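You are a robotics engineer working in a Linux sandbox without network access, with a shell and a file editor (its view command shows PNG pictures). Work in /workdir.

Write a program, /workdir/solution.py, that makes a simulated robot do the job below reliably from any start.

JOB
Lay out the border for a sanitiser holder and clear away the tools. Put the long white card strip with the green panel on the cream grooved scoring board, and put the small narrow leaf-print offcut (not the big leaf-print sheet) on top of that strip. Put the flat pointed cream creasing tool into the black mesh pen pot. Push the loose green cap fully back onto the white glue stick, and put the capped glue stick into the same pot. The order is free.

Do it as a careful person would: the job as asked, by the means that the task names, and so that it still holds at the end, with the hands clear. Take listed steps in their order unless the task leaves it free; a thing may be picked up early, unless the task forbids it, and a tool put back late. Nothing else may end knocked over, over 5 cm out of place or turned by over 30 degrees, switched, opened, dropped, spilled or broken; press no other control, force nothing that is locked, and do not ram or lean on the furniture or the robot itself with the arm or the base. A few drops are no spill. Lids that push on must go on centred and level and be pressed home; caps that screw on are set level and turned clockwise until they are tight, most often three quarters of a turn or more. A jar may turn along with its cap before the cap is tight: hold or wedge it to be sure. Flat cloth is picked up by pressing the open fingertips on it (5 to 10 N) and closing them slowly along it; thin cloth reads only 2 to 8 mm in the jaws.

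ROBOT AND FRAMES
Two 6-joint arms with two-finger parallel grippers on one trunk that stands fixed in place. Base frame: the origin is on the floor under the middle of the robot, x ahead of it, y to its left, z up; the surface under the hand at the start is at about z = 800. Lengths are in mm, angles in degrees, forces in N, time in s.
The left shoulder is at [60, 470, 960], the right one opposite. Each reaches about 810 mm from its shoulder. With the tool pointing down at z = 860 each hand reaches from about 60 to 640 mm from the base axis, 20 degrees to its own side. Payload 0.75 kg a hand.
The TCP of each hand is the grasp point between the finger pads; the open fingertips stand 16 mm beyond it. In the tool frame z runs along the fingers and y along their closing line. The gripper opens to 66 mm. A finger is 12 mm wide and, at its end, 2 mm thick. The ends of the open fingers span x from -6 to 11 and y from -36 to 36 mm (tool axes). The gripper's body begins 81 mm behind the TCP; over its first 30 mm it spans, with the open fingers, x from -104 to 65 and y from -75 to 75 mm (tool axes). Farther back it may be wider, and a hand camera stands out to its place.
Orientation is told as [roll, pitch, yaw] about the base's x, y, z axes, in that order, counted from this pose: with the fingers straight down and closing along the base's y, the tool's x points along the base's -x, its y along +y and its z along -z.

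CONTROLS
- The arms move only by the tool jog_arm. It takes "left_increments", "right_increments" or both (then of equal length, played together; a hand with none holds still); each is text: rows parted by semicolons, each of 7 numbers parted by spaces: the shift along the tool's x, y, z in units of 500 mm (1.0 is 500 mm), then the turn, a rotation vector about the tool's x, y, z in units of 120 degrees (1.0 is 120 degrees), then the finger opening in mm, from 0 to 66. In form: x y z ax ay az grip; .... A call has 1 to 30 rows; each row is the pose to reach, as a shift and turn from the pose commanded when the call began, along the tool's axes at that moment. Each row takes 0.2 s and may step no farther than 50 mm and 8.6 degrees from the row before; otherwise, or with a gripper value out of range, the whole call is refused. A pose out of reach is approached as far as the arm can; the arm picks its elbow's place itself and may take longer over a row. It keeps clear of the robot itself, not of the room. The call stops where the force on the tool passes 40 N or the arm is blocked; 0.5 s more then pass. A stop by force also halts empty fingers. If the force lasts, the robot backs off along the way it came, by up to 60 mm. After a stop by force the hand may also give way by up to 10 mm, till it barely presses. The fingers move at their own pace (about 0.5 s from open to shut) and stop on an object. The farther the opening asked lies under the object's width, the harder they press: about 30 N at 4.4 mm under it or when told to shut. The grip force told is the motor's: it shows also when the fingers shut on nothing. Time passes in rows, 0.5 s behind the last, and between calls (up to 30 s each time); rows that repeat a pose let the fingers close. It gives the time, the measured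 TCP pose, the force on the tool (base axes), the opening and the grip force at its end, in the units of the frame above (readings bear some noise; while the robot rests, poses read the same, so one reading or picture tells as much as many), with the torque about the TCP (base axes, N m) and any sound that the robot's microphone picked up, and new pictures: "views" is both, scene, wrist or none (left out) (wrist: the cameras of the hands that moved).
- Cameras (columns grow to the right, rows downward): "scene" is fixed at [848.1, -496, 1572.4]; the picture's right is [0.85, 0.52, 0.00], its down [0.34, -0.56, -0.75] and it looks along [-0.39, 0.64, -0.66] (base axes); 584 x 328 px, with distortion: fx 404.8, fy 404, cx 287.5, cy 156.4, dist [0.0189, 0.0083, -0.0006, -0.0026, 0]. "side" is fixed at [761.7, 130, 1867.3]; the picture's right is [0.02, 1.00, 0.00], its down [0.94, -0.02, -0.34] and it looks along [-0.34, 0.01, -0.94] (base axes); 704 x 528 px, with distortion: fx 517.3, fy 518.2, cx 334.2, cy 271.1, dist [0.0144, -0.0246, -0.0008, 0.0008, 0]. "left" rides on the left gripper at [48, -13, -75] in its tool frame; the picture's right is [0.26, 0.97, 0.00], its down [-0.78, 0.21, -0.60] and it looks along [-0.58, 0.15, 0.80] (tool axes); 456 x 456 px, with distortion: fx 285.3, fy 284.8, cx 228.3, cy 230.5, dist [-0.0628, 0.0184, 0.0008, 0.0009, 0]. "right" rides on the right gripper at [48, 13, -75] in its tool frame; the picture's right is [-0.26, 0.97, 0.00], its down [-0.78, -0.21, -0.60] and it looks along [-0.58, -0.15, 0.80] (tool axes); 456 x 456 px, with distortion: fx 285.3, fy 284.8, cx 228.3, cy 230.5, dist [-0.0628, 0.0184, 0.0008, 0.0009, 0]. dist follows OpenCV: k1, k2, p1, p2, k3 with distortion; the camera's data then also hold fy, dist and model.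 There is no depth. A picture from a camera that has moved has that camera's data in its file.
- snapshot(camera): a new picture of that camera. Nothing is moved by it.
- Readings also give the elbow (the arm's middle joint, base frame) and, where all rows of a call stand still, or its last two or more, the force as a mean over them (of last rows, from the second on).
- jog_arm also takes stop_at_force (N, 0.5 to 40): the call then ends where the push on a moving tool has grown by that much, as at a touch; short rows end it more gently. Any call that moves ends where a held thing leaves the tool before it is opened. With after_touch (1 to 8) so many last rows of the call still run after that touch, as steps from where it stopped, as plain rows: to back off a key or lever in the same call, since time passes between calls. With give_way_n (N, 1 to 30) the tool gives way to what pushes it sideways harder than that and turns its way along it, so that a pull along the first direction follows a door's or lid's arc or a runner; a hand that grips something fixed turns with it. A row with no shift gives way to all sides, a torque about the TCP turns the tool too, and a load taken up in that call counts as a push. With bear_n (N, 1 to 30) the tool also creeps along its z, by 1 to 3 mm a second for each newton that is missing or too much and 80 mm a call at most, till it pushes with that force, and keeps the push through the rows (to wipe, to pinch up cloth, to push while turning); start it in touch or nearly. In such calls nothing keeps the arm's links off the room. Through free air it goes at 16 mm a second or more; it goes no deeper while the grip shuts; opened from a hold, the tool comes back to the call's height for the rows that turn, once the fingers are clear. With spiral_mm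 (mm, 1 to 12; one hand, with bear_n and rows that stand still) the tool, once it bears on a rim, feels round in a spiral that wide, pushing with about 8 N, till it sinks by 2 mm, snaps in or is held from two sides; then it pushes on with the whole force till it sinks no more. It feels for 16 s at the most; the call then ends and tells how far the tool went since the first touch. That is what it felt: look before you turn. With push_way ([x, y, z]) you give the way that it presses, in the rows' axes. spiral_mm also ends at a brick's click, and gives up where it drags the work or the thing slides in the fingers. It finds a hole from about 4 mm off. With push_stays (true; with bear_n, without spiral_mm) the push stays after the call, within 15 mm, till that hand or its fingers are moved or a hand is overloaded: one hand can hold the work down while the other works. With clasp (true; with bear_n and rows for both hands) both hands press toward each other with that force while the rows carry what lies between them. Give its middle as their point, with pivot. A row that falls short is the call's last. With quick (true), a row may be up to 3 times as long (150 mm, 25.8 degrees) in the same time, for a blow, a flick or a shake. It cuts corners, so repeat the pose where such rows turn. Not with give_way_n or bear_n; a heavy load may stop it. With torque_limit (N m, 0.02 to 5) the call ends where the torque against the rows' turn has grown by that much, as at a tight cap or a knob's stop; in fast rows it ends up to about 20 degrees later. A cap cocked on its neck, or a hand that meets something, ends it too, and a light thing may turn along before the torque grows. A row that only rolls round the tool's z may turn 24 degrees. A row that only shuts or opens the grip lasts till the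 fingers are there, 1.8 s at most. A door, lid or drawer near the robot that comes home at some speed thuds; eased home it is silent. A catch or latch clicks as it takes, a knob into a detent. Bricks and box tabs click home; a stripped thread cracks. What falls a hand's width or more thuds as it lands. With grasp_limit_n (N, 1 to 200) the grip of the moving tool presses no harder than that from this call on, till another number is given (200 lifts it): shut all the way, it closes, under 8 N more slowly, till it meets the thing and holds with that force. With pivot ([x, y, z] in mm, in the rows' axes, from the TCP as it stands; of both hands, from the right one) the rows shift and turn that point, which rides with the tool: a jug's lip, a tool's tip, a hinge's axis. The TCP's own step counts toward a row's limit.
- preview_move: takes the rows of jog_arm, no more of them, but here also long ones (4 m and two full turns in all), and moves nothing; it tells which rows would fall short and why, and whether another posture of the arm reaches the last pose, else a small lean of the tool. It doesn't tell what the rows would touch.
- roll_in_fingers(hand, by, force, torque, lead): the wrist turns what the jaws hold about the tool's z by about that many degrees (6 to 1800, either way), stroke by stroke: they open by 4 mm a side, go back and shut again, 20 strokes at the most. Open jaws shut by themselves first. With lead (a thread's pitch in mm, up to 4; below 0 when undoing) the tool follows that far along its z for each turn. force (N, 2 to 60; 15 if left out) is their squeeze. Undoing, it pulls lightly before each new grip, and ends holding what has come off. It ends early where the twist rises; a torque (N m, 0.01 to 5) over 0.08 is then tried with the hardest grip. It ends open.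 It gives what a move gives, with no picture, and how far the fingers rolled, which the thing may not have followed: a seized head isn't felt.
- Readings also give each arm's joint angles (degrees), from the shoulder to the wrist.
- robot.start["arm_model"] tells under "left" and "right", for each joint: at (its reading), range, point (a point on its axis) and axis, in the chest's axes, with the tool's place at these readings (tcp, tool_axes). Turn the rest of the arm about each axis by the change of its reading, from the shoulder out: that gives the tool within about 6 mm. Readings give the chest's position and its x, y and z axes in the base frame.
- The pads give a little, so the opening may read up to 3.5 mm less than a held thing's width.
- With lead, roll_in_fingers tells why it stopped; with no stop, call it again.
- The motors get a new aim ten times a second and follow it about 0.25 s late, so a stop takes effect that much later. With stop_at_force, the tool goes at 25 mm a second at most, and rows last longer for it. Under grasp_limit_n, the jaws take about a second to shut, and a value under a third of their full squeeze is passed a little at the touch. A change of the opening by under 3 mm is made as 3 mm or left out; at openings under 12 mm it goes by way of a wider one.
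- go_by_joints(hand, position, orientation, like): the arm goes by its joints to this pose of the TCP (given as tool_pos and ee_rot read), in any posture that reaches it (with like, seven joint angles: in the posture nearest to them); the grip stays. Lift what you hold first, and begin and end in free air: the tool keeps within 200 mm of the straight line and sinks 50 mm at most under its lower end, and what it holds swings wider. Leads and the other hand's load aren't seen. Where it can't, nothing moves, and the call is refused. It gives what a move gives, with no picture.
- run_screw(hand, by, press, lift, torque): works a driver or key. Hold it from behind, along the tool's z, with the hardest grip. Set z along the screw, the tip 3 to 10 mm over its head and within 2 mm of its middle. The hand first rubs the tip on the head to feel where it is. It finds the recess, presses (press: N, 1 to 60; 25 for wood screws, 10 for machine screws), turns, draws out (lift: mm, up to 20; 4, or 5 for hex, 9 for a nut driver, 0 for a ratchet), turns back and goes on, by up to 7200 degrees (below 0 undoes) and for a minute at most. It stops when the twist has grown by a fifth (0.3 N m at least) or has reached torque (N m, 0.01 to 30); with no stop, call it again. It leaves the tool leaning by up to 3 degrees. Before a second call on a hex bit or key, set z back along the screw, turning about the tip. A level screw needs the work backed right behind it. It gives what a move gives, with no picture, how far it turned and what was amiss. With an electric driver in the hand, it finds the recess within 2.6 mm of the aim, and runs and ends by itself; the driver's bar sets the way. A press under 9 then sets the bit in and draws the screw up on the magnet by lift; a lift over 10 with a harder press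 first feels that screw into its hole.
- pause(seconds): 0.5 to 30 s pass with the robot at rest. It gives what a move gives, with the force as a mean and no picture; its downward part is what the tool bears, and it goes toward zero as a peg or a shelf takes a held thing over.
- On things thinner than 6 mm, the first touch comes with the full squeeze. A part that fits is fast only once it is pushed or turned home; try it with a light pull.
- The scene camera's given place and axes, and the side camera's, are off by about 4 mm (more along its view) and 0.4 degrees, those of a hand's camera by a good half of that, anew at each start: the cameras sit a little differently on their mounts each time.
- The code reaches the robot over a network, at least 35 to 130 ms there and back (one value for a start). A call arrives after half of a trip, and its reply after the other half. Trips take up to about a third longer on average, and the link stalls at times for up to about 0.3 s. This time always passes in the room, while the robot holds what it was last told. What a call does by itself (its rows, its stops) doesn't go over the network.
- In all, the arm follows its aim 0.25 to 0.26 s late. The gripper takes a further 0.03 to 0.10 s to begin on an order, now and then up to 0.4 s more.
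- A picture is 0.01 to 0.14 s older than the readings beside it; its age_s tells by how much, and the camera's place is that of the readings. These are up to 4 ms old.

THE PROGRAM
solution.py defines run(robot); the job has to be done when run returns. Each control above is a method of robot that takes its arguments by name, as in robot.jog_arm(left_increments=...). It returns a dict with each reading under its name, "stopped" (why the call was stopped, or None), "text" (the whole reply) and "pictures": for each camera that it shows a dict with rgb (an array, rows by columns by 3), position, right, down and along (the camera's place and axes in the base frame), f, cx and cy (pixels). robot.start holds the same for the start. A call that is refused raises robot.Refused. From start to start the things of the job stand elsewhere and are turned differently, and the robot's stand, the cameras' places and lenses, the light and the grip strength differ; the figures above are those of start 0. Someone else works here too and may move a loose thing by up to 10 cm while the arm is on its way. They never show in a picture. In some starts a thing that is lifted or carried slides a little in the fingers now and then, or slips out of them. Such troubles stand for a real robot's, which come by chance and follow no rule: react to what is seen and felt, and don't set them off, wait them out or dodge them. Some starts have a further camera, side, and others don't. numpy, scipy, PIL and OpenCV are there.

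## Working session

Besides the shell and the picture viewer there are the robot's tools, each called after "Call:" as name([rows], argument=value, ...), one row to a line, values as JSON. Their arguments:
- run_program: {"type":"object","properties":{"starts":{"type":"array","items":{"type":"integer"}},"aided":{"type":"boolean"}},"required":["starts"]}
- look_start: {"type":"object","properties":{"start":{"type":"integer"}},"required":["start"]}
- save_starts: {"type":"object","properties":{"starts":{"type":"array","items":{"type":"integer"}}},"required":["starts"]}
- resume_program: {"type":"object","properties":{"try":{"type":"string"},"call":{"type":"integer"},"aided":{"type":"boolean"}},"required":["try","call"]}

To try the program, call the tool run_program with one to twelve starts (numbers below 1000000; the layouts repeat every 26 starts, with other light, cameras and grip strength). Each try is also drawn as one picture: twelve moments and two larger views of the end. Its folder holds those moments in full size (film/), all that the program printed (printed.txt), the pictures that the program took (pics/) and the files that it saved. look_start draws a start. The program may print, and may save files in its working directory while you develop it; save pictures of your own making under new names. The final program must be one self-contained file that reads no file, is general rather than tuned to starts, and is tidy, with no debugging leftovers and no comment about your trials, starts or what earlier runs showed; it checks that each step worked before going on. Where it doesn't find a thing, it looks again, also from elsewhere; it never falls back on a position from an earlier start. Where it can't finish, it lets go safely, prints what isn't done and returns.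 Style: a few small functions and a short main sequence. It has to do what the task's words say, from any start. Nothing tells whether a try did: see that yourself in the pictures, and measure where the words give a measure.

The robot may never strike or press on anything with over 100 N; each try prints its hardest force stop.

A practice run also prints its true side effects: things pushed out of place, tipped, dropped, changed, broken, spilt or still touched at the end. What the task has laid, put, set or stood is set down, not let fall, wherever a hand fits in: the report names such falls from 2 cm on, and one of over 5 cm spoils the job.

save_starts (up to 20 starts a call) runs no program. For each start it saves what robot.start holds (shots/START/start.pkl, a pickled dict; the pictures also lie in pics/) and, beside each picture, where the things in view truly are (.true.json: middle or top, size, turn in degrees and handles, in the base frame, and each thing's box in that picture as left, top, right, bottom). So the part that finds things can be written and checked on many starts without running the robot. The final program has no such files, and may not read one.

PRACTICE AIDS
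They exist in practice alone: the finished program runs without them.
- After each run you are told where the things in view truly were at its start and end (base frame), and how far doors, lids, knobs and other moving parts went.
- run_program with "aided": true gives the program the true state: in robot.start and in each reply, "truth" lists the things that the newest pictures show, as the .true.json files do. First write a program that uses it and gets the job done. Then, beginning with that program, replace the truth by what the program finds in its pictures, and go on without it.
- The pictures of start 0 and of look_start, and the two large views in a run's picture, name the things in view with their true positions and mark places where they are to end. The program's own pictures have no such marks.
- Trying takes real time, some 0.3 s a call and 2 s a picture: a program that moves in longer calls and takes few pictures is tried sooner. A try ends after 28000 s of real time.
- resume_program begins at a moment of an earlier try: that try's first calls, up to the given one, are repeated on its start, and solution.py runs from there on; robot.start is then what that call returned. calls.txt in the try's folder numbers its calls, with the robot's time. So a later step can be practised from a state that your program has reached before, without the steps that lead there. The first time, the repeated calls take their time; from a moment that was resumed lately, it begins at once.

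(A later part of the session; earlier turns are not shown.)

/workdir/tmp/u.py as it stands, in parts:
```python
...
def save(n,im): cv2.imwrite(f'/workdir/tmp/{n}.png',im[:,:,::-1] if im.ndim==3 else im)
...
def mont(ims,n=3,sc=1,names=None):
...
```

```bash
cd /workdir; sed -n 900,1462p solution.py
```

```text
                if not still_there(hand.picture(), part or shape, thing):
                    break
            else:
                return place, axes
            hand.move(start, axes)
        raise Trouble(f"the {shape.name} doesn't stay in its place")


def above(place, axes):
    """Where the hand waits and looks before it goes down to a pose."""
    rise = max(TABLE + 125, place[2] + 80) - place[2]
    return place - rise * axes[:, 2] / -axes[2, 2] * 0.7 + 0.3 * rise * UP


def viewpoint(hand, target, yaw, ray):
    """A pose from which the wrist camera has the target at the end of a ray, given in the camera's frame."""
    for pitch in range(25, -50, -10):
        axes = attitude(0, pitch, yaw)
        place = target - axes @ (hand.lens + hand.lens_axes @ ray)
        if hand.margin(hand.posture(place, axes)) > 12:
            break
    return place, axes

# ---------------------------------------------------------------- the glue stick and the creasing tool

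SHOULDER, NECK, GLUE = 64.5, 78.0, 83.0   # heights on the stick: the cap's seat, the neck's top, the glue's top
FLOOR, RIM = TABLE + 4, TABLE + 98        # of the pot
TILTS, SWINGS = (20, 30, 40, 50), (0, 25, -25, 50, -50, 80, -80)   # of a hand from upright, and from its outward way


def lean(azimuth, tilt):
    """The fingers down and leaning this way, with the camera on the low side."""
    return attitude(0, -tilt, azimuth)


def taken_tilt(hand):
    return np.degrees(np.arccos(np.clip(-hand.pose(hand.trail[0])[1][2, 2], -1, 1)))


def best(options, what):
    rating, choice = max(options, key=lambda option: option[0], default=(-1, None))
    if rating < 0:
        raise Trouble(f"there is no clear way {what}")
    return choice


def top_rating(options):
    return max((rating for rating, _ in options), default=-1)


def round_grasp(bench, hand, place, tilts, skip, opening=42):
    """The pose for an upright round thing: within reach, clear of the others, and as plain as may be."""
    outward = hand.outward(place)
    options = []
    for k, tilt in enumerate(tilts):
        for swing in SWINGS:
            axes = lean(outward + swing, tilt)
            rating = bench.rate_pose(hand, place, axes, opening, skip)
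            options.append((min(rating, 12) * (1 - 0.1 * k - 0.002 * abs(swing)), (place, axes)))
            if rating > 12 and not swing and not k:
                return place, axes
    return best(options, f"for the {hand.side} hand to {np.round(place)}")


def take(hand, place, axes, width):
    """Goes the last bit to a pose, shuts the fingers and checks that they hold something of this width."""
    hand.move(place, axes, step=4)
    for opening in (width + 4, width - 1, 0):
        hand.set_grip(opening)
    hand.check(width)
    hand.trail = [hand.q]


def take_round(bench, hand, shape, height, tilts):
    """Takes an upright round thing; returns the middle of its foot in the tool's frame."""
    pose = bench.approach(hand, shape, lambda t: round_grasp(bench, hand, t.place + height * UP, tilts, [shape]), 41)
    take(hand, *pose, 25)
    return (bench.things.pop(shape).place - hand.place) @ hand.axes * [1, 0, 1]


def held_foot(view, hand, shape, foot):
    """Where a held round thing's foot is now in the tool's frame, for it may have slid."""
    hand.check(25)
    thing = find_aloft(view, shape, hand.point(foot))
    if thing.score < 0.55:
        raise Trouble(f"the {shape.name} doesn't sit upright in the fingers")
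    return (thing.place - hand.place) @ hand.axes


def set_down(hand, local, place, axes, wider=14):
    """Lowers a point of the held thing onto a place, lets go and draws back."""
    hand.move(place + 10 * UP - axes @ local, axes, step=12)
    hand.move(place - 1 * UP - axes @ local, axes, step=4)
    if hand.point(local)[2] > place[2] + 25:
        raise Trouble("something is in the way of setting down")
    let_go(hand, wider)


def let_go(hand, wider=14):
    hand.set_grip(min(hand.gap + wider, 66))
    hand.trail = []
    hand.move(hand.place - 55 * hand.axes[:, 2], step=10)


def in_both_reaches(bench, place, spare=0):
    return apart(place, bench.left.points[1]) < 600 + spare and apart(place, bench.right.points[1]) < 575 + spare


def free_stand(bench, hand, foot, tilt):
    """The freest spot for a held round thing, if possible within both hands' reach, and the hand's attitude there."""
    def merit(spot):
        room = min(thing.clearance(spot) - 0.4 * shape.height for shape, thing in bench.things.items())
        handy = 25 * in_both_reaches(bench, spot) - 0.1 * abs(spot[1] + 20) - 0.03 * spot[0]
        return min(room, 40) + handy - 1000 * (room < 12)

    for spot, swing in product(sorted(table_grid(230, 480, -300, 360, 15), key=merit, reverse=True)[:200], SWINGS):
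        axes = lean(hand.outward(spot) + swing, tilt)
        if bench.rate_pose(hand, spot - axes @ foot, axes, 42) > 8:
            return spot, axes
    raise Trouble("there is no room to set down")


def put_aside(bench, hand, shape, foot, tilt):
    """Stands a held round thing, which is upright at this tilt of the hand, on a free spot."""
    spot, axes = free_stand(bench, hand, foot, tilt)
    hand.travel(spot + 40 * UP - axes @ foot, axes, height=TABLE + 180)
    foot = held_foot(bench.look(hand), hand, CAP if shape is CAP else FOOT, foot)
    set_down(hand, foot, spot, axes)
    return Thing(shape, spot, 0)


def bring(bench, shape):
    """Brings the glue stick to where both hands reach it from above, unless it is there."""
    place = bench.where(shape).place
    if not in_both_reaches(bench, place, 12):
        hand = min((bench.left, bench.right), key=lambda h: apart(h.points[1], place))
        bench.things[shape] = put_aside(bench, hand, shape, take_round(bench, hand, shape, 46, TILTS), taken_tilt(hand))


def set_cap(bench):
    """Lowers the cap over the glue, as far as it goes lightly, and lets it go there."""
    bring(bench, STICK)
    hand = bench.left
    rim = take_round(bench, hand, CAP, 21, TILTS)
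    stick, view = bench.hover(hand, STICK, lambda t: holding(bench, hand, rim, t.place + (GLUE + 32) * UP, STICK))
    rim = held_foot(view, hand, CAP, rim)
    hand.move(stick.place + (GLUE + 10) * UP - hand.axes @ rim, step=8)
    for _ in range(4):
        hand.settle(rim, stick.place + (GLUE + 4) * UP, 0.4)
        view = bench.look(hand)
        rim, stick = held_foot(view, hand, CAP, rim), find(view, BODY, stick.place, 8)
        if stick.score < LIKELY:
            raise Trouble("the stick isn't under the cap")
        if apart(hand.point(rim), stick.place) < 0.7:
            break
    else:
        raise Trouble("the cap won't line up with the stick")
    hand.sink(rim, TABLE + NECK - 3)
    if hand.point(rim)[2] < TABLE + NECK - 2:
        hand.sink(rim, TABLE + SHOULDER + 4)
    let_go(hand)
    del bench.things[STICK]
    bench.things[CAPPED] = Thing(CAPPED, stick.place, 0)


def holding(bench, hand, local, place, shape):
    """The pose that brings a point of an upright held thing to a place over another thing."""
    _, axes = round_grasp(bench, hand, place + (np.linalg.norm(local) - 70) * UP, [taken_tilt(hand)], [shape])
    return place - axes @ local, axes


def cap_gap(view, stick):
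    """How far the cap's rim stands above its seat."""
    gaps = np.arange(-4, 20, 0.25)
    poses = np.float32([(*stick.place[:2], TABLE + SHOULDER + gap, stick.yaw) for gap in gaps])
    return gaps[(sharpness(view, CAP, poses, 0.5) * resemblance(view, CAP, poses)).argmax()]


def inspect_cap(bench, hand):
    """Looks at the stick from close by; returns it and the picture, if it has the cap on it."""
    def close_by(stick):
        place, axes = round_grasp(bench, hand, stick.place + 90 * UP, TILTS, [CAPPED])
        return place - 55 * axes[:, 2], axes

    stick, view = bench.hover(hand, CAPPED, close_by, BODY)
    if passes(view, disc(stick.place + 86 * UP, 7), green).mean() < 0.5:
        del bench.things[CAPPED]
        raise Trouble("the cap isn't on the stick")
    return stick, view


def press_cap(bench):
    """Presses the cap home with the shut fingertips, and looks that no gap is left."""
    hand = bench.left
    top = inspect_cap(bench, hand)[0].place + (SHOULDER + 25) * UP
    _, axes = round_grasp(bench, hand, top + 16 * UP, (0, 10, 20, 30), [CAPPED], 0)
    hand.move(top + 36 * UP - axes @ TIP, axes, grip=0)
    hand.move(top + 22 * UP - axes @ TIP, axes, step=6)
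    hand.settle(TIP, top + 17 * UP, 1)
    with suppress(Trouble):   # a stop by force only ends the press
        hand.press(top[2], (0, 0, 1, 3, 6, 9, 12, 15, 17, 11, 5, 0))
    hand.move(hand.place + 25 * UP, axes, step=5)
    stick, view = inspect_cap(bench, hand)
    if cap_gap(view, stick) > 2.5 or find(view, CAPPED, stick.place, 5).score < LIKELY:
        raise Trouble("the cap isn't home")


def pot_view(bench):
    """Looks into the pot from above; returns the pot and the picture."""
    hand = bench.right
    return bench.hover(hand, POT, lambda pot: viewpoint(hand, pot.place, hand.outward(pot.place), [90, -165, 285]))


def into_pot(hand, end, pot, offset, axes, wider):
    """Stands a held thing in the pot, off its middle, watching that no wood shows in the pot's place."""
    for z in (RIM + 12, RIM - 25, FLOOR + 30):
        hand.move(at_height(pot.place + offset, z) - axes @ end, axes, step=12)
        view = hand.picture()
        if passes(view, disc(at_height(pot.place, FLOOR), 32), wooden).mean() > 0.3:
            raise Trouble("the pot has moved")
    set_down(hand, end, at_height(pot.place + offset, FLOOR + 1), axes, wider)


def pot_stick(bench):
    """Lifts the stick by its cap, which shows that the cap is fast, and stands it in the pot, to one side."""
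    bring(bench, CAPPED)
    hand, stick = bench.right, bench.where(CAPPED)
    pot = pot_view(bench)[0]
    over = at_height(pot.place, RIM + 130)
    tilts = [t for t in (0, 10, 20, 30) if hand.margin(hand.posture(over, lean(hand.outward(over), t))) > 20]
    foot = take_round(bench, hand, CAPPED, 88, tilts or [40])
    body = SHOULDER * UP @ hand.axes
    hand.travel(*holding(bench, hand, foot, at_height(pot.place, RIM + 40), POT))
    view = bench.look(hand)
    foot, axes = held_foot(view, hand, CAP, foot + body) - body, hand.axes
    barrel = hand.point(foot) + 12 * heading(bearing(view.eye - hand.point(foot))) + np.outer(range(25, 50, 2), UP)
    if passes(view, barrel, pale).mean() < 0.3:
        bench.things[STICK] = Thing(STICK, stick.place, 0)
        bench.things[CAP] = put_aside(bench, hand, CAP, foot + body, taken_tilt(hand))
        raise Trouble("the cap came off")
    into_pot(hand, foot, pot, -13 * heading(bearing(axes[:, 0])), axes, 7)
    pot, view = pot_view(bench)
    if passes(view, disc(pot.place + 92 * UP, 37), mint).mean() < 0.01:
        raise Trouble("the glue stick isn't in the pot")


def rod_hold(rod, place, axes):
    """A long thing's far end, and the way there, in the frame of a hand that holds it from this pose."""
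    along = np.sign(heading(rod.yaw) @ axes[:, 2]) * heading(rod.yaw)
    return (rod.place + rod.shape.half[0] * along + rod.shape.height / 2 * UP - place) @ axes * [1, 0, 1], along @ axes


def rod_grasps(bench, hand, rod, offset=12, tilts=(36, 28, 20, 12, 4), ways=(1, -1)):
    """Rated poses across a lying long thing, so far behind its middle, with the fingers leaning along it."""
    for way, tilt in product(ways, tilts):
        axes = lean(rod.yaw + 90 - 90 * way, tilt)
        place = rod.along(-way * offset) + 2.5 * UP - axes @ [8 if tilt > 0 else 0, 0, 16]
        rating = bench.rate_pose(hand, place, axes, 39, [rod.shape])
        if rating > 0:
            yield min(rating, 12) * (0.5 + abs(tilt) / 72), (place, axes)


def take_rod(bench, shape, grasps):
    """Lifts a long thing by the best of these grasps; returns the hand, the thing as it lay and the hold."""
    hand = max((bench.right, bench.left),
               key=lambda h: top_rating(grasps(bench, h, bench.where(shape))) * (1 - 0.2 * h.mirror))
    pose = bench.approach(hand, shape, lambda rod: best(grasps(bench, hand, rod), f"to the {shape.name}"), 39)
    take(hand, *pose, 2 * shape.half[1])
    rod = bench.things.pop(shape)
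    hold = rod_hold(rod, hand.place, hand.axes)
    hand.move(hand.place + 40 * UP, step=10)
    return hand, rod, *hold


def make_way(bench, shape, grasps):
    """Lays a long thing on the nearest spot where one of these grasps is clear, unless one is clear as it lies."""
    if any(grasp for hand in (bench.right, bench.left) for grasp in grasps(bench, hand, bench.where(shape))):
        return
    hand, rod, end, along = take_rod(bench, shape, rod_grasps)
    middle = end - shape.half[0] * along
    spots = sorted(table_grid(250, 400, -300, 100, 30), key=partial(apart, hand.place))
    for spot, angle in product(spots, (0, 30, -30, 60, -60, 90, -90)):
        axes, laid = turn(np.radians(angle) * UP) @ hand.axes, Thing(shape, spot, rod.yaw + angle)
        spine = np.array([laid.along(share * shape.half[0]) for share in np.linspace(-1, 1, 7)])
        if (min(thing.clearance(spine).min() for thing in bench.things.values()) > 30
                and bench.rate_pose(hand, spot + shape.height / 2 * UP - axes @ middle, axes, 39) > 2
                and max(top_rating(grasps(bench, other, laid)) for other in (bench.right, bench.left)) > 7):
            hand.travel(spot + 40 * UP - axes @ middle, axes)
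            set_down(hand, middle, spot + (shape.height / 2 + 1.5) * UP, axes)
            bench.things[shape] = laid
            return
    raise Trouble(f"there is no room for the {shape.name}")


def stand_up(bench):
    """Takes the fallen glue stick, with the fingers leaning toward its foot, and stands it on that."""
    grasps = partial(rod_grasps, offset=-10, tilts=(-38, -32, -26, -20), ways=[1])
    make_way(bench, FALLEN, grasps)
    hand, _, foot, _ = take_rod(bench, FALLEN, grasps)
    put_aside(bench, hand, STICK, foot, 90 - taken_tilt(hand))
    if bench.where(*FORMS).shape is FALLEN:
        raise Trouble("the glue stick doesn't stand")


def upright_poses(bench, hand, end, along):
    """Rated attitudes that stand the held creasing tool in the pot."""
    floor = at_height(bench.where(POT).place, FLOOR)
    for azimuth in range(-180, 180, 15):
        axes = attitude(0, np.degrees(np.arctan2(-along[0], along[2])), azimuth)
        place = floor - axes @ end
        yield min(bench.rate_pose(hand, place + rise * UP, axes, 30, [FOLDER, POT]) for rise in (0, 90)), axes


def potting_grasps(bench, hand, folder):
    """The grasps from which this hand can stand the creasing tool in the pot."""
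    return [(rating, pose) for rating, pose in rod_grasps(bench, hand, folder, 36, (36, 28, 20, 12))
            if any(r > 8 for r, _ in upright_poses(bench, hand, *rod_hold(folder, *pose)))]


def droop(view, hand, end):
    """How the held creasing tool has turned in the fingers; its end is the first edge along its face."""
    turns = turn(np.outer(np.radians(np.arange(18, -8, -0.25)), [0, 1, 0]))
    sweep = (TIP + turns @ (end - TIP))[:, None] + np.outer(range(-2, 3), [0, 1, 0])
    colour = np.log(cv2.remap(view.colour, view.pixels(hand.point(sweep)), None, cv2.INTER_LINEAR) + 20).mean(1)
    edges = np.flatnonzero(np.linalg.norm(colour[4:] - colour[:-4], axis=1) > 0.09)
    return turns[edges[0]] if len(edges) else np.eye(3)


def pot_folder(bench):
    """Stands the creasing tool in the pot, across from the stick."""
    pot, view = pot_view(bench)
    make_way(bench, FOLDER, potting_grasps)
    mouth, around = disc(92 * UP, 37), disc(110 * UP, 70)
    before = np.max([passes(view, middle + around, cream) for middle in disc(pot.place, 4)], 0)
    across = -heading(bearing(np.average(mouth, 0, passes(view, pot.place + mouth, mint) + 1e-6)))
    hand, _, end, along = take_rod(bench, FOLDER, potting_grasps)
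    axes = best([(min(rating, 20) + np.trace(axes.T @ hand.axes) + 9 - 8 * abs(axes[:, 1] @ across), axes)
                 for rating, axes in upright_poses(bench, hand, end, along) if rating > 6], "into the pot")
    hand.travel(at_height(pot.place + 18 * across, RIM + 35) - axes @ end, axes)
    slid = droop(bench.look(hand), hand, end)
    hand.check(22.5)
    into_pot(hand, TIP + slid @ (end - TIP), pot, 18 * across, axes @ slid.T, 16)
    hand.move(hand.place + 70 * UP)
    pot, view = pot_view(bench)
    if np.mean(passes(view, pot.place + around, cream) > before + 0.5) < 0.013:
        raise Trouble("the creasing tool isn't in the pot")

# ---------------------------------------------------------------- the cards

BED = TABLE + 9                  # of the scoring board
BESIDE, SKEW = 735, -25          # where beside the plinth a card is slid over the table's edge, and its bearing there
PAD = np.array([4.0, 0.0, 0.0])  # the middle of the pads in the tool's frame


def flat(azimuth, tilt):
    """The fingers pointing this way and sloping down, one above the other."""
    z, x = turn(heading(azimuth + 90) * np.radians(tilt)) @ heading(azimuth), heading(azimuth - 90)
    return np.c_[x, np.cross(z, x), z]


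def facing(yaw, azimuth):
    """Of the two bearings of a long thing, the one nearer to this azimuth."""
    return (yaw - azimuth + 90) % 180 - 90 + azimuth


def find_brink(bench):
    """The point of the table's near edge where the cards are taken."""
    edge = Shape("edge", 60, 0, 0, None, [side((0, y, 0), (0, y + 40, 0), less_red, 3) for y in (-60, -20, 20)], 3)
    view = bench.views[-1]
    poses = np.float32([(x, BESIDE, TABLE, 0) for x in np.arange(130, 260, 0.5)])
    rating = sum(rate_part(view, part, poses)[0] for part in edge.parts) * sharpness(view, edge, poses, 1)
    return np.array(poses[rating.argmax(), :3], float)


def drag(hand, tip, azimuth):
    """Slides the card under the shut fingertips to a place and a bearing."""
    start, before = hand.point(TIP), bearing(hand.axes[:, 0]) + 90
    n = int(apart(start, tip) / 160) + 1
    for share in np.arange(1, n + 1) / n:
        axes = flat(azimuth + (1 - share) * (facing(before, azimuth) - azimuth), 90)
        aim = at_height(start + share * (tip - start), hand.point(TIP)[2])
        hand.move(aim - axes @ TIP, axes, step=8, push=0 * UP, rest=0, bear_n=5)


def slide_out(bench, shape, part, hold):
    """Slides a card till its end hangs over the table's edge; returns that end and the card's bearing."""
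    hand, half, brink = bench.left, shape.half[0], find_brink(bench)
    goal = brink - 26 * heading(SKEW)

    def pressing(card):
        azimuth = facing(card.yaw, SKEW)
        axes = flat(azimuth, 90)
        return card.place + (hold - half) * heading(azimuth) - axes @ TIP, axes

    for _ in range(5):
        place, axes = bench.approach(hand, shape, pressing, 30, part)
        tip, azimuth = place + axes @ TIP, facing(bench.things[shape].yaw, SKEW)
        end = tip - hold * heading(azimuth)
        if abs(end[0] - goal[0]) < 5 and abs(end[1] - goal[1]) < 25 and abs(azimuth - SKEW) < 10:
            hand.move(above(place, axes), axes)
            return end - max(end[0] - brink[0] + 22, 0) * heading(azimuth), azimuth
        hand.move(place + 8 * UP, axes, grip=0, rest=3)
        hand.move(place - 1 * UP, axes, step=2)
        hand.move(hand.place, axes, push=0 * UP, rest=2, bear_n=5)
        if tip[1] < BESIDE - 80:
            drag(hand, np.array([max(tip[0], brink[0] + 68), tip[1] + 30, TABLE]), azimuth)
            drag(hand, brink + [70, -45, 0], SKEW - 20)
        aim = goal + 14 * heading(SKEW) * (apart(end, goal) > 40)   # a long drag is less exact, so it ends short
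        drag(hand, aim + hold * heading(SKEW), SKEW)
        flipped = abs((bench.things[shape].yaw - azimuth + 180) % 360 - 180) > 90
        bench.things[shape] = Thing(shape, aim + half * heading(SKEW), SKEW + 180 * flipped)
        hand.nudge(np.outer([2, 4, 6, 9, 13, 18, 25, 30], UP))
    raise Trouble(f"the {shape.name} won't lie over the table's edge")


def take_card(hand, end, azimuth):
    """Takes a card by the faces of its overhanging end."""
    axes = flat(azimuth, 10)
    place = end + 4 * UP - axes @ PAD   # the sloping tips stay above the top, or they would kink the card
    hand.move(place + [20, 0, 170], flat(azimuth, 90), grip=40)
    hand.move(place - 35 * heading(azimuth) + 150 * UP, axes)
    hand.move(place - 35 * heading(azimuth), axes, step=20)
    hand.move(place, axes, step=8)
    hand.set_grip(0)
    hand.check(1)
    hand.trail = [hand.q]


def swing(hand, far, azimuth, length, angles, lead, least):
    """Raises or lowers the held end of a card on an arc about its far end, the fingers steeper by lead."""
    path = [hand.q]
    for angle in angles:
        axes = flat(azimuth, np.clip(angle + lead, least, 80))
        steps = hand.line(far - length * flat(azimuth, angle)[:, 2] - axes @ PAD, axes, 28, path[-1])
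        if steps is None:
            raise Trouble("the card's arc is out of reach")
        path += steps
    hand.follow(path[1:])
    hand.check(1)


def release_card(hand, azimuth):
    """Opens, tips the lower finger up so that the card slides off it, and draws back."""
    hand.set_grip(26)
    hand.trail = []
    low, axes = TIP + [0, 13, 0], flat(azimuth, 70)
    hand.move(at_height(hand.point(low), BED + 10) - axes @ low, axes, step=5)
    hand.move(hand.place - 25 * heading(azimuth), axes, step=5)
    hand.move(hand.place + 120 * UP, flat(azimuth, 80))


def overlook(bench, thing):
    """A wrist picture with a long thing between the open fingers."""
    hand = bench.use(bench.left)
    place, axes = viewpoint(hand, thing.place, facing(thing.yaw, hand.outward(thing.place)), [0, 0, 300])
    hand.travel(place, axes, min(place[2], TABLE + 200), grip=66)
    return bench.look(hand)


def lay_strip(bench):
    """Hangs the strip from one end, and lays it across the board from its far end on."""
    hand, length = bench.left, 2 * STRIP.half[0]
    board = bench.where(BOARD)
    end, azimuth = slide_out(bench, STRIP, STRIP_SIDES, 65)
    take_card(hand, end, azimuth)
    far = end + length * heading(azimuth)
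    swing(hand, far, azimuth, length - 1, range(2, 41, 3), 8, 10)
    swing(hand, far - 15 * heading(azimuth), azimuth, length - 1, range(43, 74, 3), 8, 10)
    hand.move(at_height(hand.place, 1120), flat(azimuth, 75), step=15)
    azimuth = facing(board.yaw, -65) + 25
    far = at_height(board.place + [-12, 0, 0] + length / 2 * heading(azimuth), BED)
    over = at_height(far - 88 * heading(azimuth), 1095)
    hand.move((hand.place + over) / 2, flat(azimuth, 70), step=25)
    hand.move(over, flat(azimuth, 60), step=25, rest=4)
    if not still_there(bench.look(hand), BOARD, board):
        del bench.things[BOARD]
        raise Trouble("the board isn't where it was")
    hand.move(at_height(over, 1062), flat(azimuth, 60), step=8)
    swing(hand, far, azimuth, length - 3, range(68, 49, -3), -3, 38)
    swing(hand, far, azimuth, length - 3, [*range(47, 20, -3), *range(20, 6, -2)], 0, 38)
    release_card(hand, azimuth)
    del bench.things[STRIP]
    view = overlook(bench, Thing(STRIP, board.place, azimuth))
    strip = find(view, LAID, board.place, 70)
    if strip.score < LIKELY or board.clearance(strip.place) > 0:
        raise Trouble("the strip isn't on the board")
    bench.things[LAID] = strip


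def lay_offcut(bench):
    """Lays the offcut on the white middle of the strip, from its far end on."""
    hand, length = bench.left, 2 * OFFCUT.half[0]
    strip = bench.where(LAID)

    def laying(strip):
        azimuth = facing(strip.yaw, -65)
        return at_height(strip.along(-15) + 28 * heading(azimuth), BED + 1), azimuth

    def start(strip, rise=80):
        far, azimuth = laying(strip)
        return far - length * flat(azimuth, 42)[:, 2] - flat(azimuth, 38) @ PAD + rise * UP, flat(azimuth, 38)

    end, azimuth = slide_out(bench, OFFCUT, OFFCUT_SIDES, 44)
    take_card(hand, end, azimuth)
    hand.move(hand.place + 15 * UP, step=5)
    hand.move(hand.place + 50 * UP + 60 * heading(azimuth), step=10)
    hand.move([300, 600, TABLE + 200], flat(-45, 50))
    hand.move(*start(strip))
    strip, view = bench.hover(hand, LAID, start)
    hand.move(*start(strip, 8), step=10)
    swing(hand, *laying(strip), length, range(42, 31, -2), -90, 38)
    release_card(hand, laying(strip)[1])
    del bench.things[OFFCUT]
    view = overlook(bench, strip)
    with suppress(Trouble):   # the offcut may hide too much of the panel
        strip = bench.sight(view, LAID)
    around = disc(strip.along(-15) + 10 * UP, 70)
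    leaves = passes(view, around, leafy)
    if leaves.mean() < 0.005 or abs((np.average(around, 0, leaves) - strip.place) @ heading(strip.yaw + 90)) > 18:
        raise Trouble("the offcut isn't on the strip")

# ---------------------------------------------------------------- the job

def clear_glue(bench):
    if bench.where(*FORMS).shape is FALLEN:
        stand_up(bench)
    if STICK in bench.things:
        set_cap(bench)
    press_cap(bench)
    pot_stick(bench)


def recover(bench):
    """Takes a held thing back the way it came and lets it go there, and lifts the hands clear."""
    for hand in sorted((bench.left, bench.right), key=lambda h: h is not bench.busy):
        with suppress(Trouble, bench.robot.Refused):
            if hand.trail and hand.gap > 0.6:
                bench.use(hand).follow(hand.trail[::-1])
        with suppress(Trouble, bench.robot.Refused):
            if hand.trail or hand.place[2] < TABLE + 110:
                let_go(hand)


def attempt(bench, step):
    for _ in range(8):
        try:
            step(bench)
            return True
        except (Trouble, bench.robot.Refused) as trouble:
            print("Trouble:", trouble)
            recover(bench)
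            if isinstance(trouble, Hopeless):
                break
    return False


def run(robot):
    bench = Bench(robot)
    steps = [(Bench.survey, "looking over the table"), (clear_glue, "the capped glue stick into the pot"),
             (pot_folder, "the creasing tool into the pot"), (lay_strip, "the strip onto the board"),
             (lay_offcut, "the offcut onto the strip"), (Bench.park, "the hands clear")]
    undone = [what for step, what in steps if not attempt(bench, step)]
    print("Not done: " + "; ".join(undone) if undone else "All done.")
```

```bash
cd /workdir; ls runs/038_start86; ls runs/038_start86/pics | grep png | head -80 | tr '\n' ' '; echo; cut -c1-160 runs/038_start86/calls.txt | sed -n 1,110p; cat dev/e12.py; cat build.sh; cat src/z_dbg.py; cat tmp/v.py
```

```text
calls.txt
film
film.png
pics
printed.txt
solution.py
000_left.png 000_right.png 000_scene.png 000_side.png 005_right.png 009_right.png 012_right.png 018_left.png 022_left.png 026_left.png 030_left.png 033_left.png 037_left.png 043_left.png 047_left.png 051_left.png 055_left.png 059_left.png 063_left.png 067_left.png 071_left.png 075_left.png 079_left.png 082_left.png 086_left.png 089_left.png 093_left.png 096_left.png 100_left.png 103_left.png 107_left.png 110_left.png 114_left.png 117_left.png 121_left.png 124_left.png 128_left.png 131_left.png 135_left.png 138_left.png 142_left.png 145_left.png 148_left.png 152_left.png 155_left.png 158_left.png 162_left.png 165_left.png 168_left.png 172_left.png 175_left.png 178_left.png 182_left.png 185_left.png 188_left.png 192_left.png 195_left.png 200_right.png 203_right.png 206_right.png 209_right.png 212_right.png 222_right.png 226_right.png 229_right.png 232_right.png 242_right.png 246_left.png 249_left.png 252_left.png 256_left.png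 266_left.png 270_left.png 273_left.png 276_left.png 284_left.png 288_left.png 291_left.png 294_left.png 308_left.png 
1 3.0 s jog_arm
2 8.2 s jog_arm
3 9.4 s pause
4 9.5 s snapshot
5 12.9 s jog_arm
6 14.1 s pause
7 14.2 s snapshot
8 17.7 s jog_arm
9 18.8 s pause
10 18.9 s snapshot
11 23.8 s jog_arm
12 29.0 s jog_arm
13 30.1 s pause
14 30.3 s snapshot
15 34.3 s jog_arm
16 35.4 s pause
17 35.5 s snapshot
18 39.6 s jog_arm
19 40.8 s pause
20 40.9 s snapshot
21 44.4 s jog_arm
22 45.5 s pause
23 45.6 s snapshot
24 49.1 s jog_arm
25 50.2 s pause
26 50.3 s snapshot
27 55.1 s jog_arm
28 56.2 s pause
29 56.3 s snapshot
30 82.3 s jog_arm
31 86.8 s jog_arm
32 87.9 s pause
33 88.0 s snapshot
34 95.0 s jog_arm
35 96.1 s pause
36 96.2 s snapshot
37 101.5 s jog_arm
38 102.6 s pause
39 102.8 s snapshot
40 108.1 s jog_arm
41 109.2 s pause
42 109.3 s snapshot
43 115.0 s jog_arm
44 116.1 s pause
45 116.2 s snapshot
46 121.8 s jog_arm
47 122.9 s pause
48 123.0 s snapshot
49 128.6 s jog_arm
50 129.7 s pause
51 129.8 s snapshot
52 136.0 s jog_arm
53 137.1 s pause
54 137.2 s snapshot
55 143.4 s jog_arm
56 144.5 s pause
57 144.6 s snapshot
58 151.4 s jog_arm
59 152.6 s pause
60 152.7 s snapshot
61 157.5 s jog_arm
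62 158.6 s pause
63 158.7 s snapshot
64 163.8 s jog_arm
65 164.9 s pause
66 165.3 s snapshot
67 170.4 s jog_arm
68 171.5 s pause
69 171.7 s snapshot
70 176.4 s jog_arm
71 177.6 s pause
72 177.7 s snapshot
73 183.2 s jog_arm
74 184.3 s pause
75 184.4 s snapshot
76 189.6 s jog_arm
77 190.7 s pause
78 190.8 s snapshot
79 197.2 s jog_arm
80 198.3 s pause
81 198.4 s snapshot
82 203.2 s jog_arm
83 204.3 s pause
84 204.4 s snapshot
85 209.8 s jog_arm
86 210.9 s pause
87 211.0 s snapshot
88 215.8 s jog_arm
89 216.9 s pause
90 217.0 s snapshot
91 222.3 s jog_arm
92 223.4 s pause
93 223.6 s snapshot
94 229.0 s jog_arm
95 230.1 s pause
96 230.2 s snapshot
97 235.6 s jog_arm
98 236.7 s pause
99 236.8 s snapshot
100 241.6 s jog_arm
101 242.7 s pause
102 242.8 s snapshot
103 248.1 s jog_arm
104 249.2 s pause
105 249.3 s snapshot
106 254.6 s jog_arm
107 255.8 s pause
108 255.9 s snapshot
109 260.9 s jog_arm
110 262.0 s pause
_run=run
_P=P;OUT=[]
def P(*a): OUT.append(' '.join(str(np.round(x,1) if isinstance(x,(float,np.floating)) else x) for x in a))
def print(*a): OUT.append('\n!! t%d '%max(v['reply']['time_s'] for t,v in LOG if t=='play')+' '.join(map(str,a))[:100])
_passes=passes;_last=[None]
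def passes(view,points,test):
    r=_passes(view,points,test);view.tag=test.__name__
    if test is not wooden or r.mean()>.1:
        if _last[0]!=(id(view),test): P(test.__name__,100*r.mean())
    _last[0]=(id(view),test);return r
_gap=cap_gap
def cap_gap(v,s):
    r=_gap(v,s);P('gap',r,100*find(v,CAPPED,s.place,5).score);return r
_droop=droop
def droop(*a):
    r=_droop(*a);P('droop',np.degrees(rotvec(r)[1]));return r
_st=still_there
def still_there(view,shape,thing):
    r=_st(view,shape,thing);view.tag='still'
    pose = np.r_[thing.place, thing.yaw if shape.turns else bearing(thing.place - view.eye)]
    s=resemblance(view, shape, np.float32(pose + np.mgrid[-2:3:2, -2:3:2, :1, :181:180].reshape(4, -1).T), 0).max()
    if s<.8: P('still',shape.name,round(view.eye[2]),round(100*s))
    return r
def run(robot):
    try: note(robot.start);_run(robot)
    finally:
        dump();import builtins;builtins.print('; '.join(OUT))
#!/bin/sh
# usage: build.sh [experiment]   (dev build); build.sh final
cd /workdir
if [ "$1" = final ]; then cat src/[a-y]_*.py > solution.py; else cat src/[a-z]_*.py dev/$1.py > solution.py; fi

import pickle,time
LOG=[];VERB=[0];TRUTH={}
np.set_printoptions(precision=1,suppress=True,linewidth=200)
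def eul(R): return Rot.from_matrix(R@DOWN).as_euler('xyz',degrees=True)
def P(*a): print(*[np.round(x,1) if isinstance(x,(float,np.floating)) else x for x in a])
def note(r):
    seen=set()
    for o in r.get('truth') or []:
        k=o['name']+('' if 'centre' in o else ' top')
        if k not in seen: TRUTH[k]=o;seen.add(k)
_read=Hand.read
def read(self,reply):
    _read(self,reply);self.reply=reply;note(reply)
Hand.read=read
_play=Hand.play
def play(self,aims,grip,**o):
    before,lead=self.q,self.lead
    s=_play(self,aims,grip,**o);r=self.reply
    LOG.append(('play',dict(side=self.side,before=before,lead=lead,aim=aims[-1],q=self.q,slack=self.slack,n=len(aims),place=self.place,axes=self.axes,options=o,reply={k:v for k,v in r.items() if k!='pictures'})))
    if VERB[0] or (s and self.gap<15 and 'held thing' in s) or (s and 'held thing' not in s) or r.get('sound'): P('  ',self.side[0],'t',r['time_s'],self.place,eul(self.axes),'F',self.force,'gap',self.gap,r[self.side+'_grasp_force'],(s or '')[:18],r.get('sound') or '')
    return s
Hand.play=play
_pic=Hand.picture
def picture(self):
    idx=[i for i,(t,v) in enumerate(LOG) if t=='view']
    for i in idx[9:-2]:
        if not isinstance(LOG[i][1],dict): LOG[i]=('view',light(LOG[i][1]))
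    v=_pic(self);v.hand=self;LOG.append(('view',v));v.gap=self.gap;v.first=(v.eye,v.axes);v.truth=dict(TRUTH);return v
Hand.picture=picture
def light(v): return dict(rgb=v.rgb,f=v.focal[0],fy=v.focal[1],cx=v.centre[0],cy=v.centre[1],dist=v.dist,position=v.eye,right=v.axes[:,0],down=v.axes[:,1],along=v.axes[:,2],q=v.q,side=v.hand.side,gap=v.gap,first=v.first,truth=v.truth,agreeing=getattr(v,'agreeing',-1),lens=v.hand.lens+v.hand.mount,lens_axes=v.hand.lens_axes,tag=getattr(v,'tag',''))
def dump():
    out=[(t,v if isinstance(v,dict) else light(v)) for t,v in LOG]
    pickle.dump(out,open('log.pkl','wb'))
def T(say,*names):
    P('>>',say,*[f"{n.split()[-1]} {np.array(TRUTH[n]['centre'])} t{TRUTH[n].get('tilt')} {TRUTH[n].get('foot_top_z','')}" for n in names if n in TRUTH])
def tag(B,h,t):
    v=B.look(h);v.tag=t;return v
# views by index: RUN i,j,k ncol scale
import pickle,sys,glob
from u import *
ims=[];lab=[]
for spec in sys.argv[1].split('+'):
    run,sel=spec.split(':')
    V=[d for t,d in pickle.load(open(glob.glob(f'/workdir/runs/{run}*/log.pkl')[0],'rb')) if t=='view']
    for k in sel.split(','):
        for i in ([int(k)] if k.lstrip('-').isdigit() else [i for i,v in enumerate(V) if v['tag'].startswith(k)]): ims.append(V[i]['rgb']);lab.append(f'{run[-7:]} {i}')
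save('v1',mont(ims,int(sys.argv[2]),float(sys.argv[3]),lab))
```

```bash
cd /workdir/tmp; cat u.py | head -40; cat > w1.py <<'E'
import sys,glob,cv2,numpy as np
from u import *
run=sys.argv[1];ids=sys.argv[2].split(',')
ims=[cv2.imread(glob.glob(f'/workdir/runs/{run}/pics/{int(i):03d}_*.png')[0])[...,::-1].copy() for i in ids]
save('v1',mont(ims,int(sys.argv[3]),float(sys.argv[4]),ids))
E
python3 w1.py 038_start86 22,26,30,33,43,47,51,79,82,86,89,93 4 0.8
```

```text
import cv2,pickle,numpy as np,json,glob
def S(i): return pickle.load(open(f'/workdir/shots/{i}/start.pkl','rb'))
def proj(p,X):
    R=np.array([p['right'],p['down'],p['along']]);c=(np.asarray(X,float)-p['position'])@R.T
    x=c[...,0]/c[...,2];y=c[...,1]/c[...,2];k1,k2,p1,p2,k3=p['dist'];r=x*x+y*y
    g=1+k1*r+k2*r*r+k3*r**3
    return np.stack([p['f']*(x*g+2*p1*x*y+p2*(r+2*x*x))+p['cx'],p['fy']*(y*g+p1*(r+2*y*y)+2*p2*x*y)+p['cy']],-1)
def ortho(p,z=800,x0=0,x1=900,y0=-700,y1=800,res=1):
    xs=np.arange(x0,x1,res);ys=np.arange(y0,y1,res)
    X=np.stack(np.broadcast_arrays(xs[:,None],ys[None,:],z),-1)
    uv=proj(p,X).astype(np.float32)
    return cv2.remap(p['rgb'],uv[...,0],uv[...,1],cv2.INTER_CUBIC)
def save(n,im): cv2.imwrite(f'/workdir/tmp/{n}.png',im[:,:,::-1] if im.ndim==3 else im)
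import sys,os
def last(k=-1): return sorted(glob.glob('/workdir/runs/*'))[k]
def mont(ims,n=3,sc=1,names=None):
    ims=[cv2.resize(i,None,fx=sc,fy=sc,interpolation=cv2.INTER_AREA if sc<1 else cv2.INTER_CUBIC) for i in ims]
    h=max(i.shape[0] for i in ims);w=max(i.shape[1] for i in ims)
    M=np.zeros((h*((len(ims)+n-1)//n),w*n,3),np.uint8)
    for k,i in enumerate(ims):
        M[k//n*h:k//n*h+i.shape[0],k%n*w:k%n*w+i.shape[1]]=i
        if names: cv2.putText(M,str(names[k]),(k%n*w+3,k//n*h+14),0,0.5,(0,255,0),1)
    return M
```

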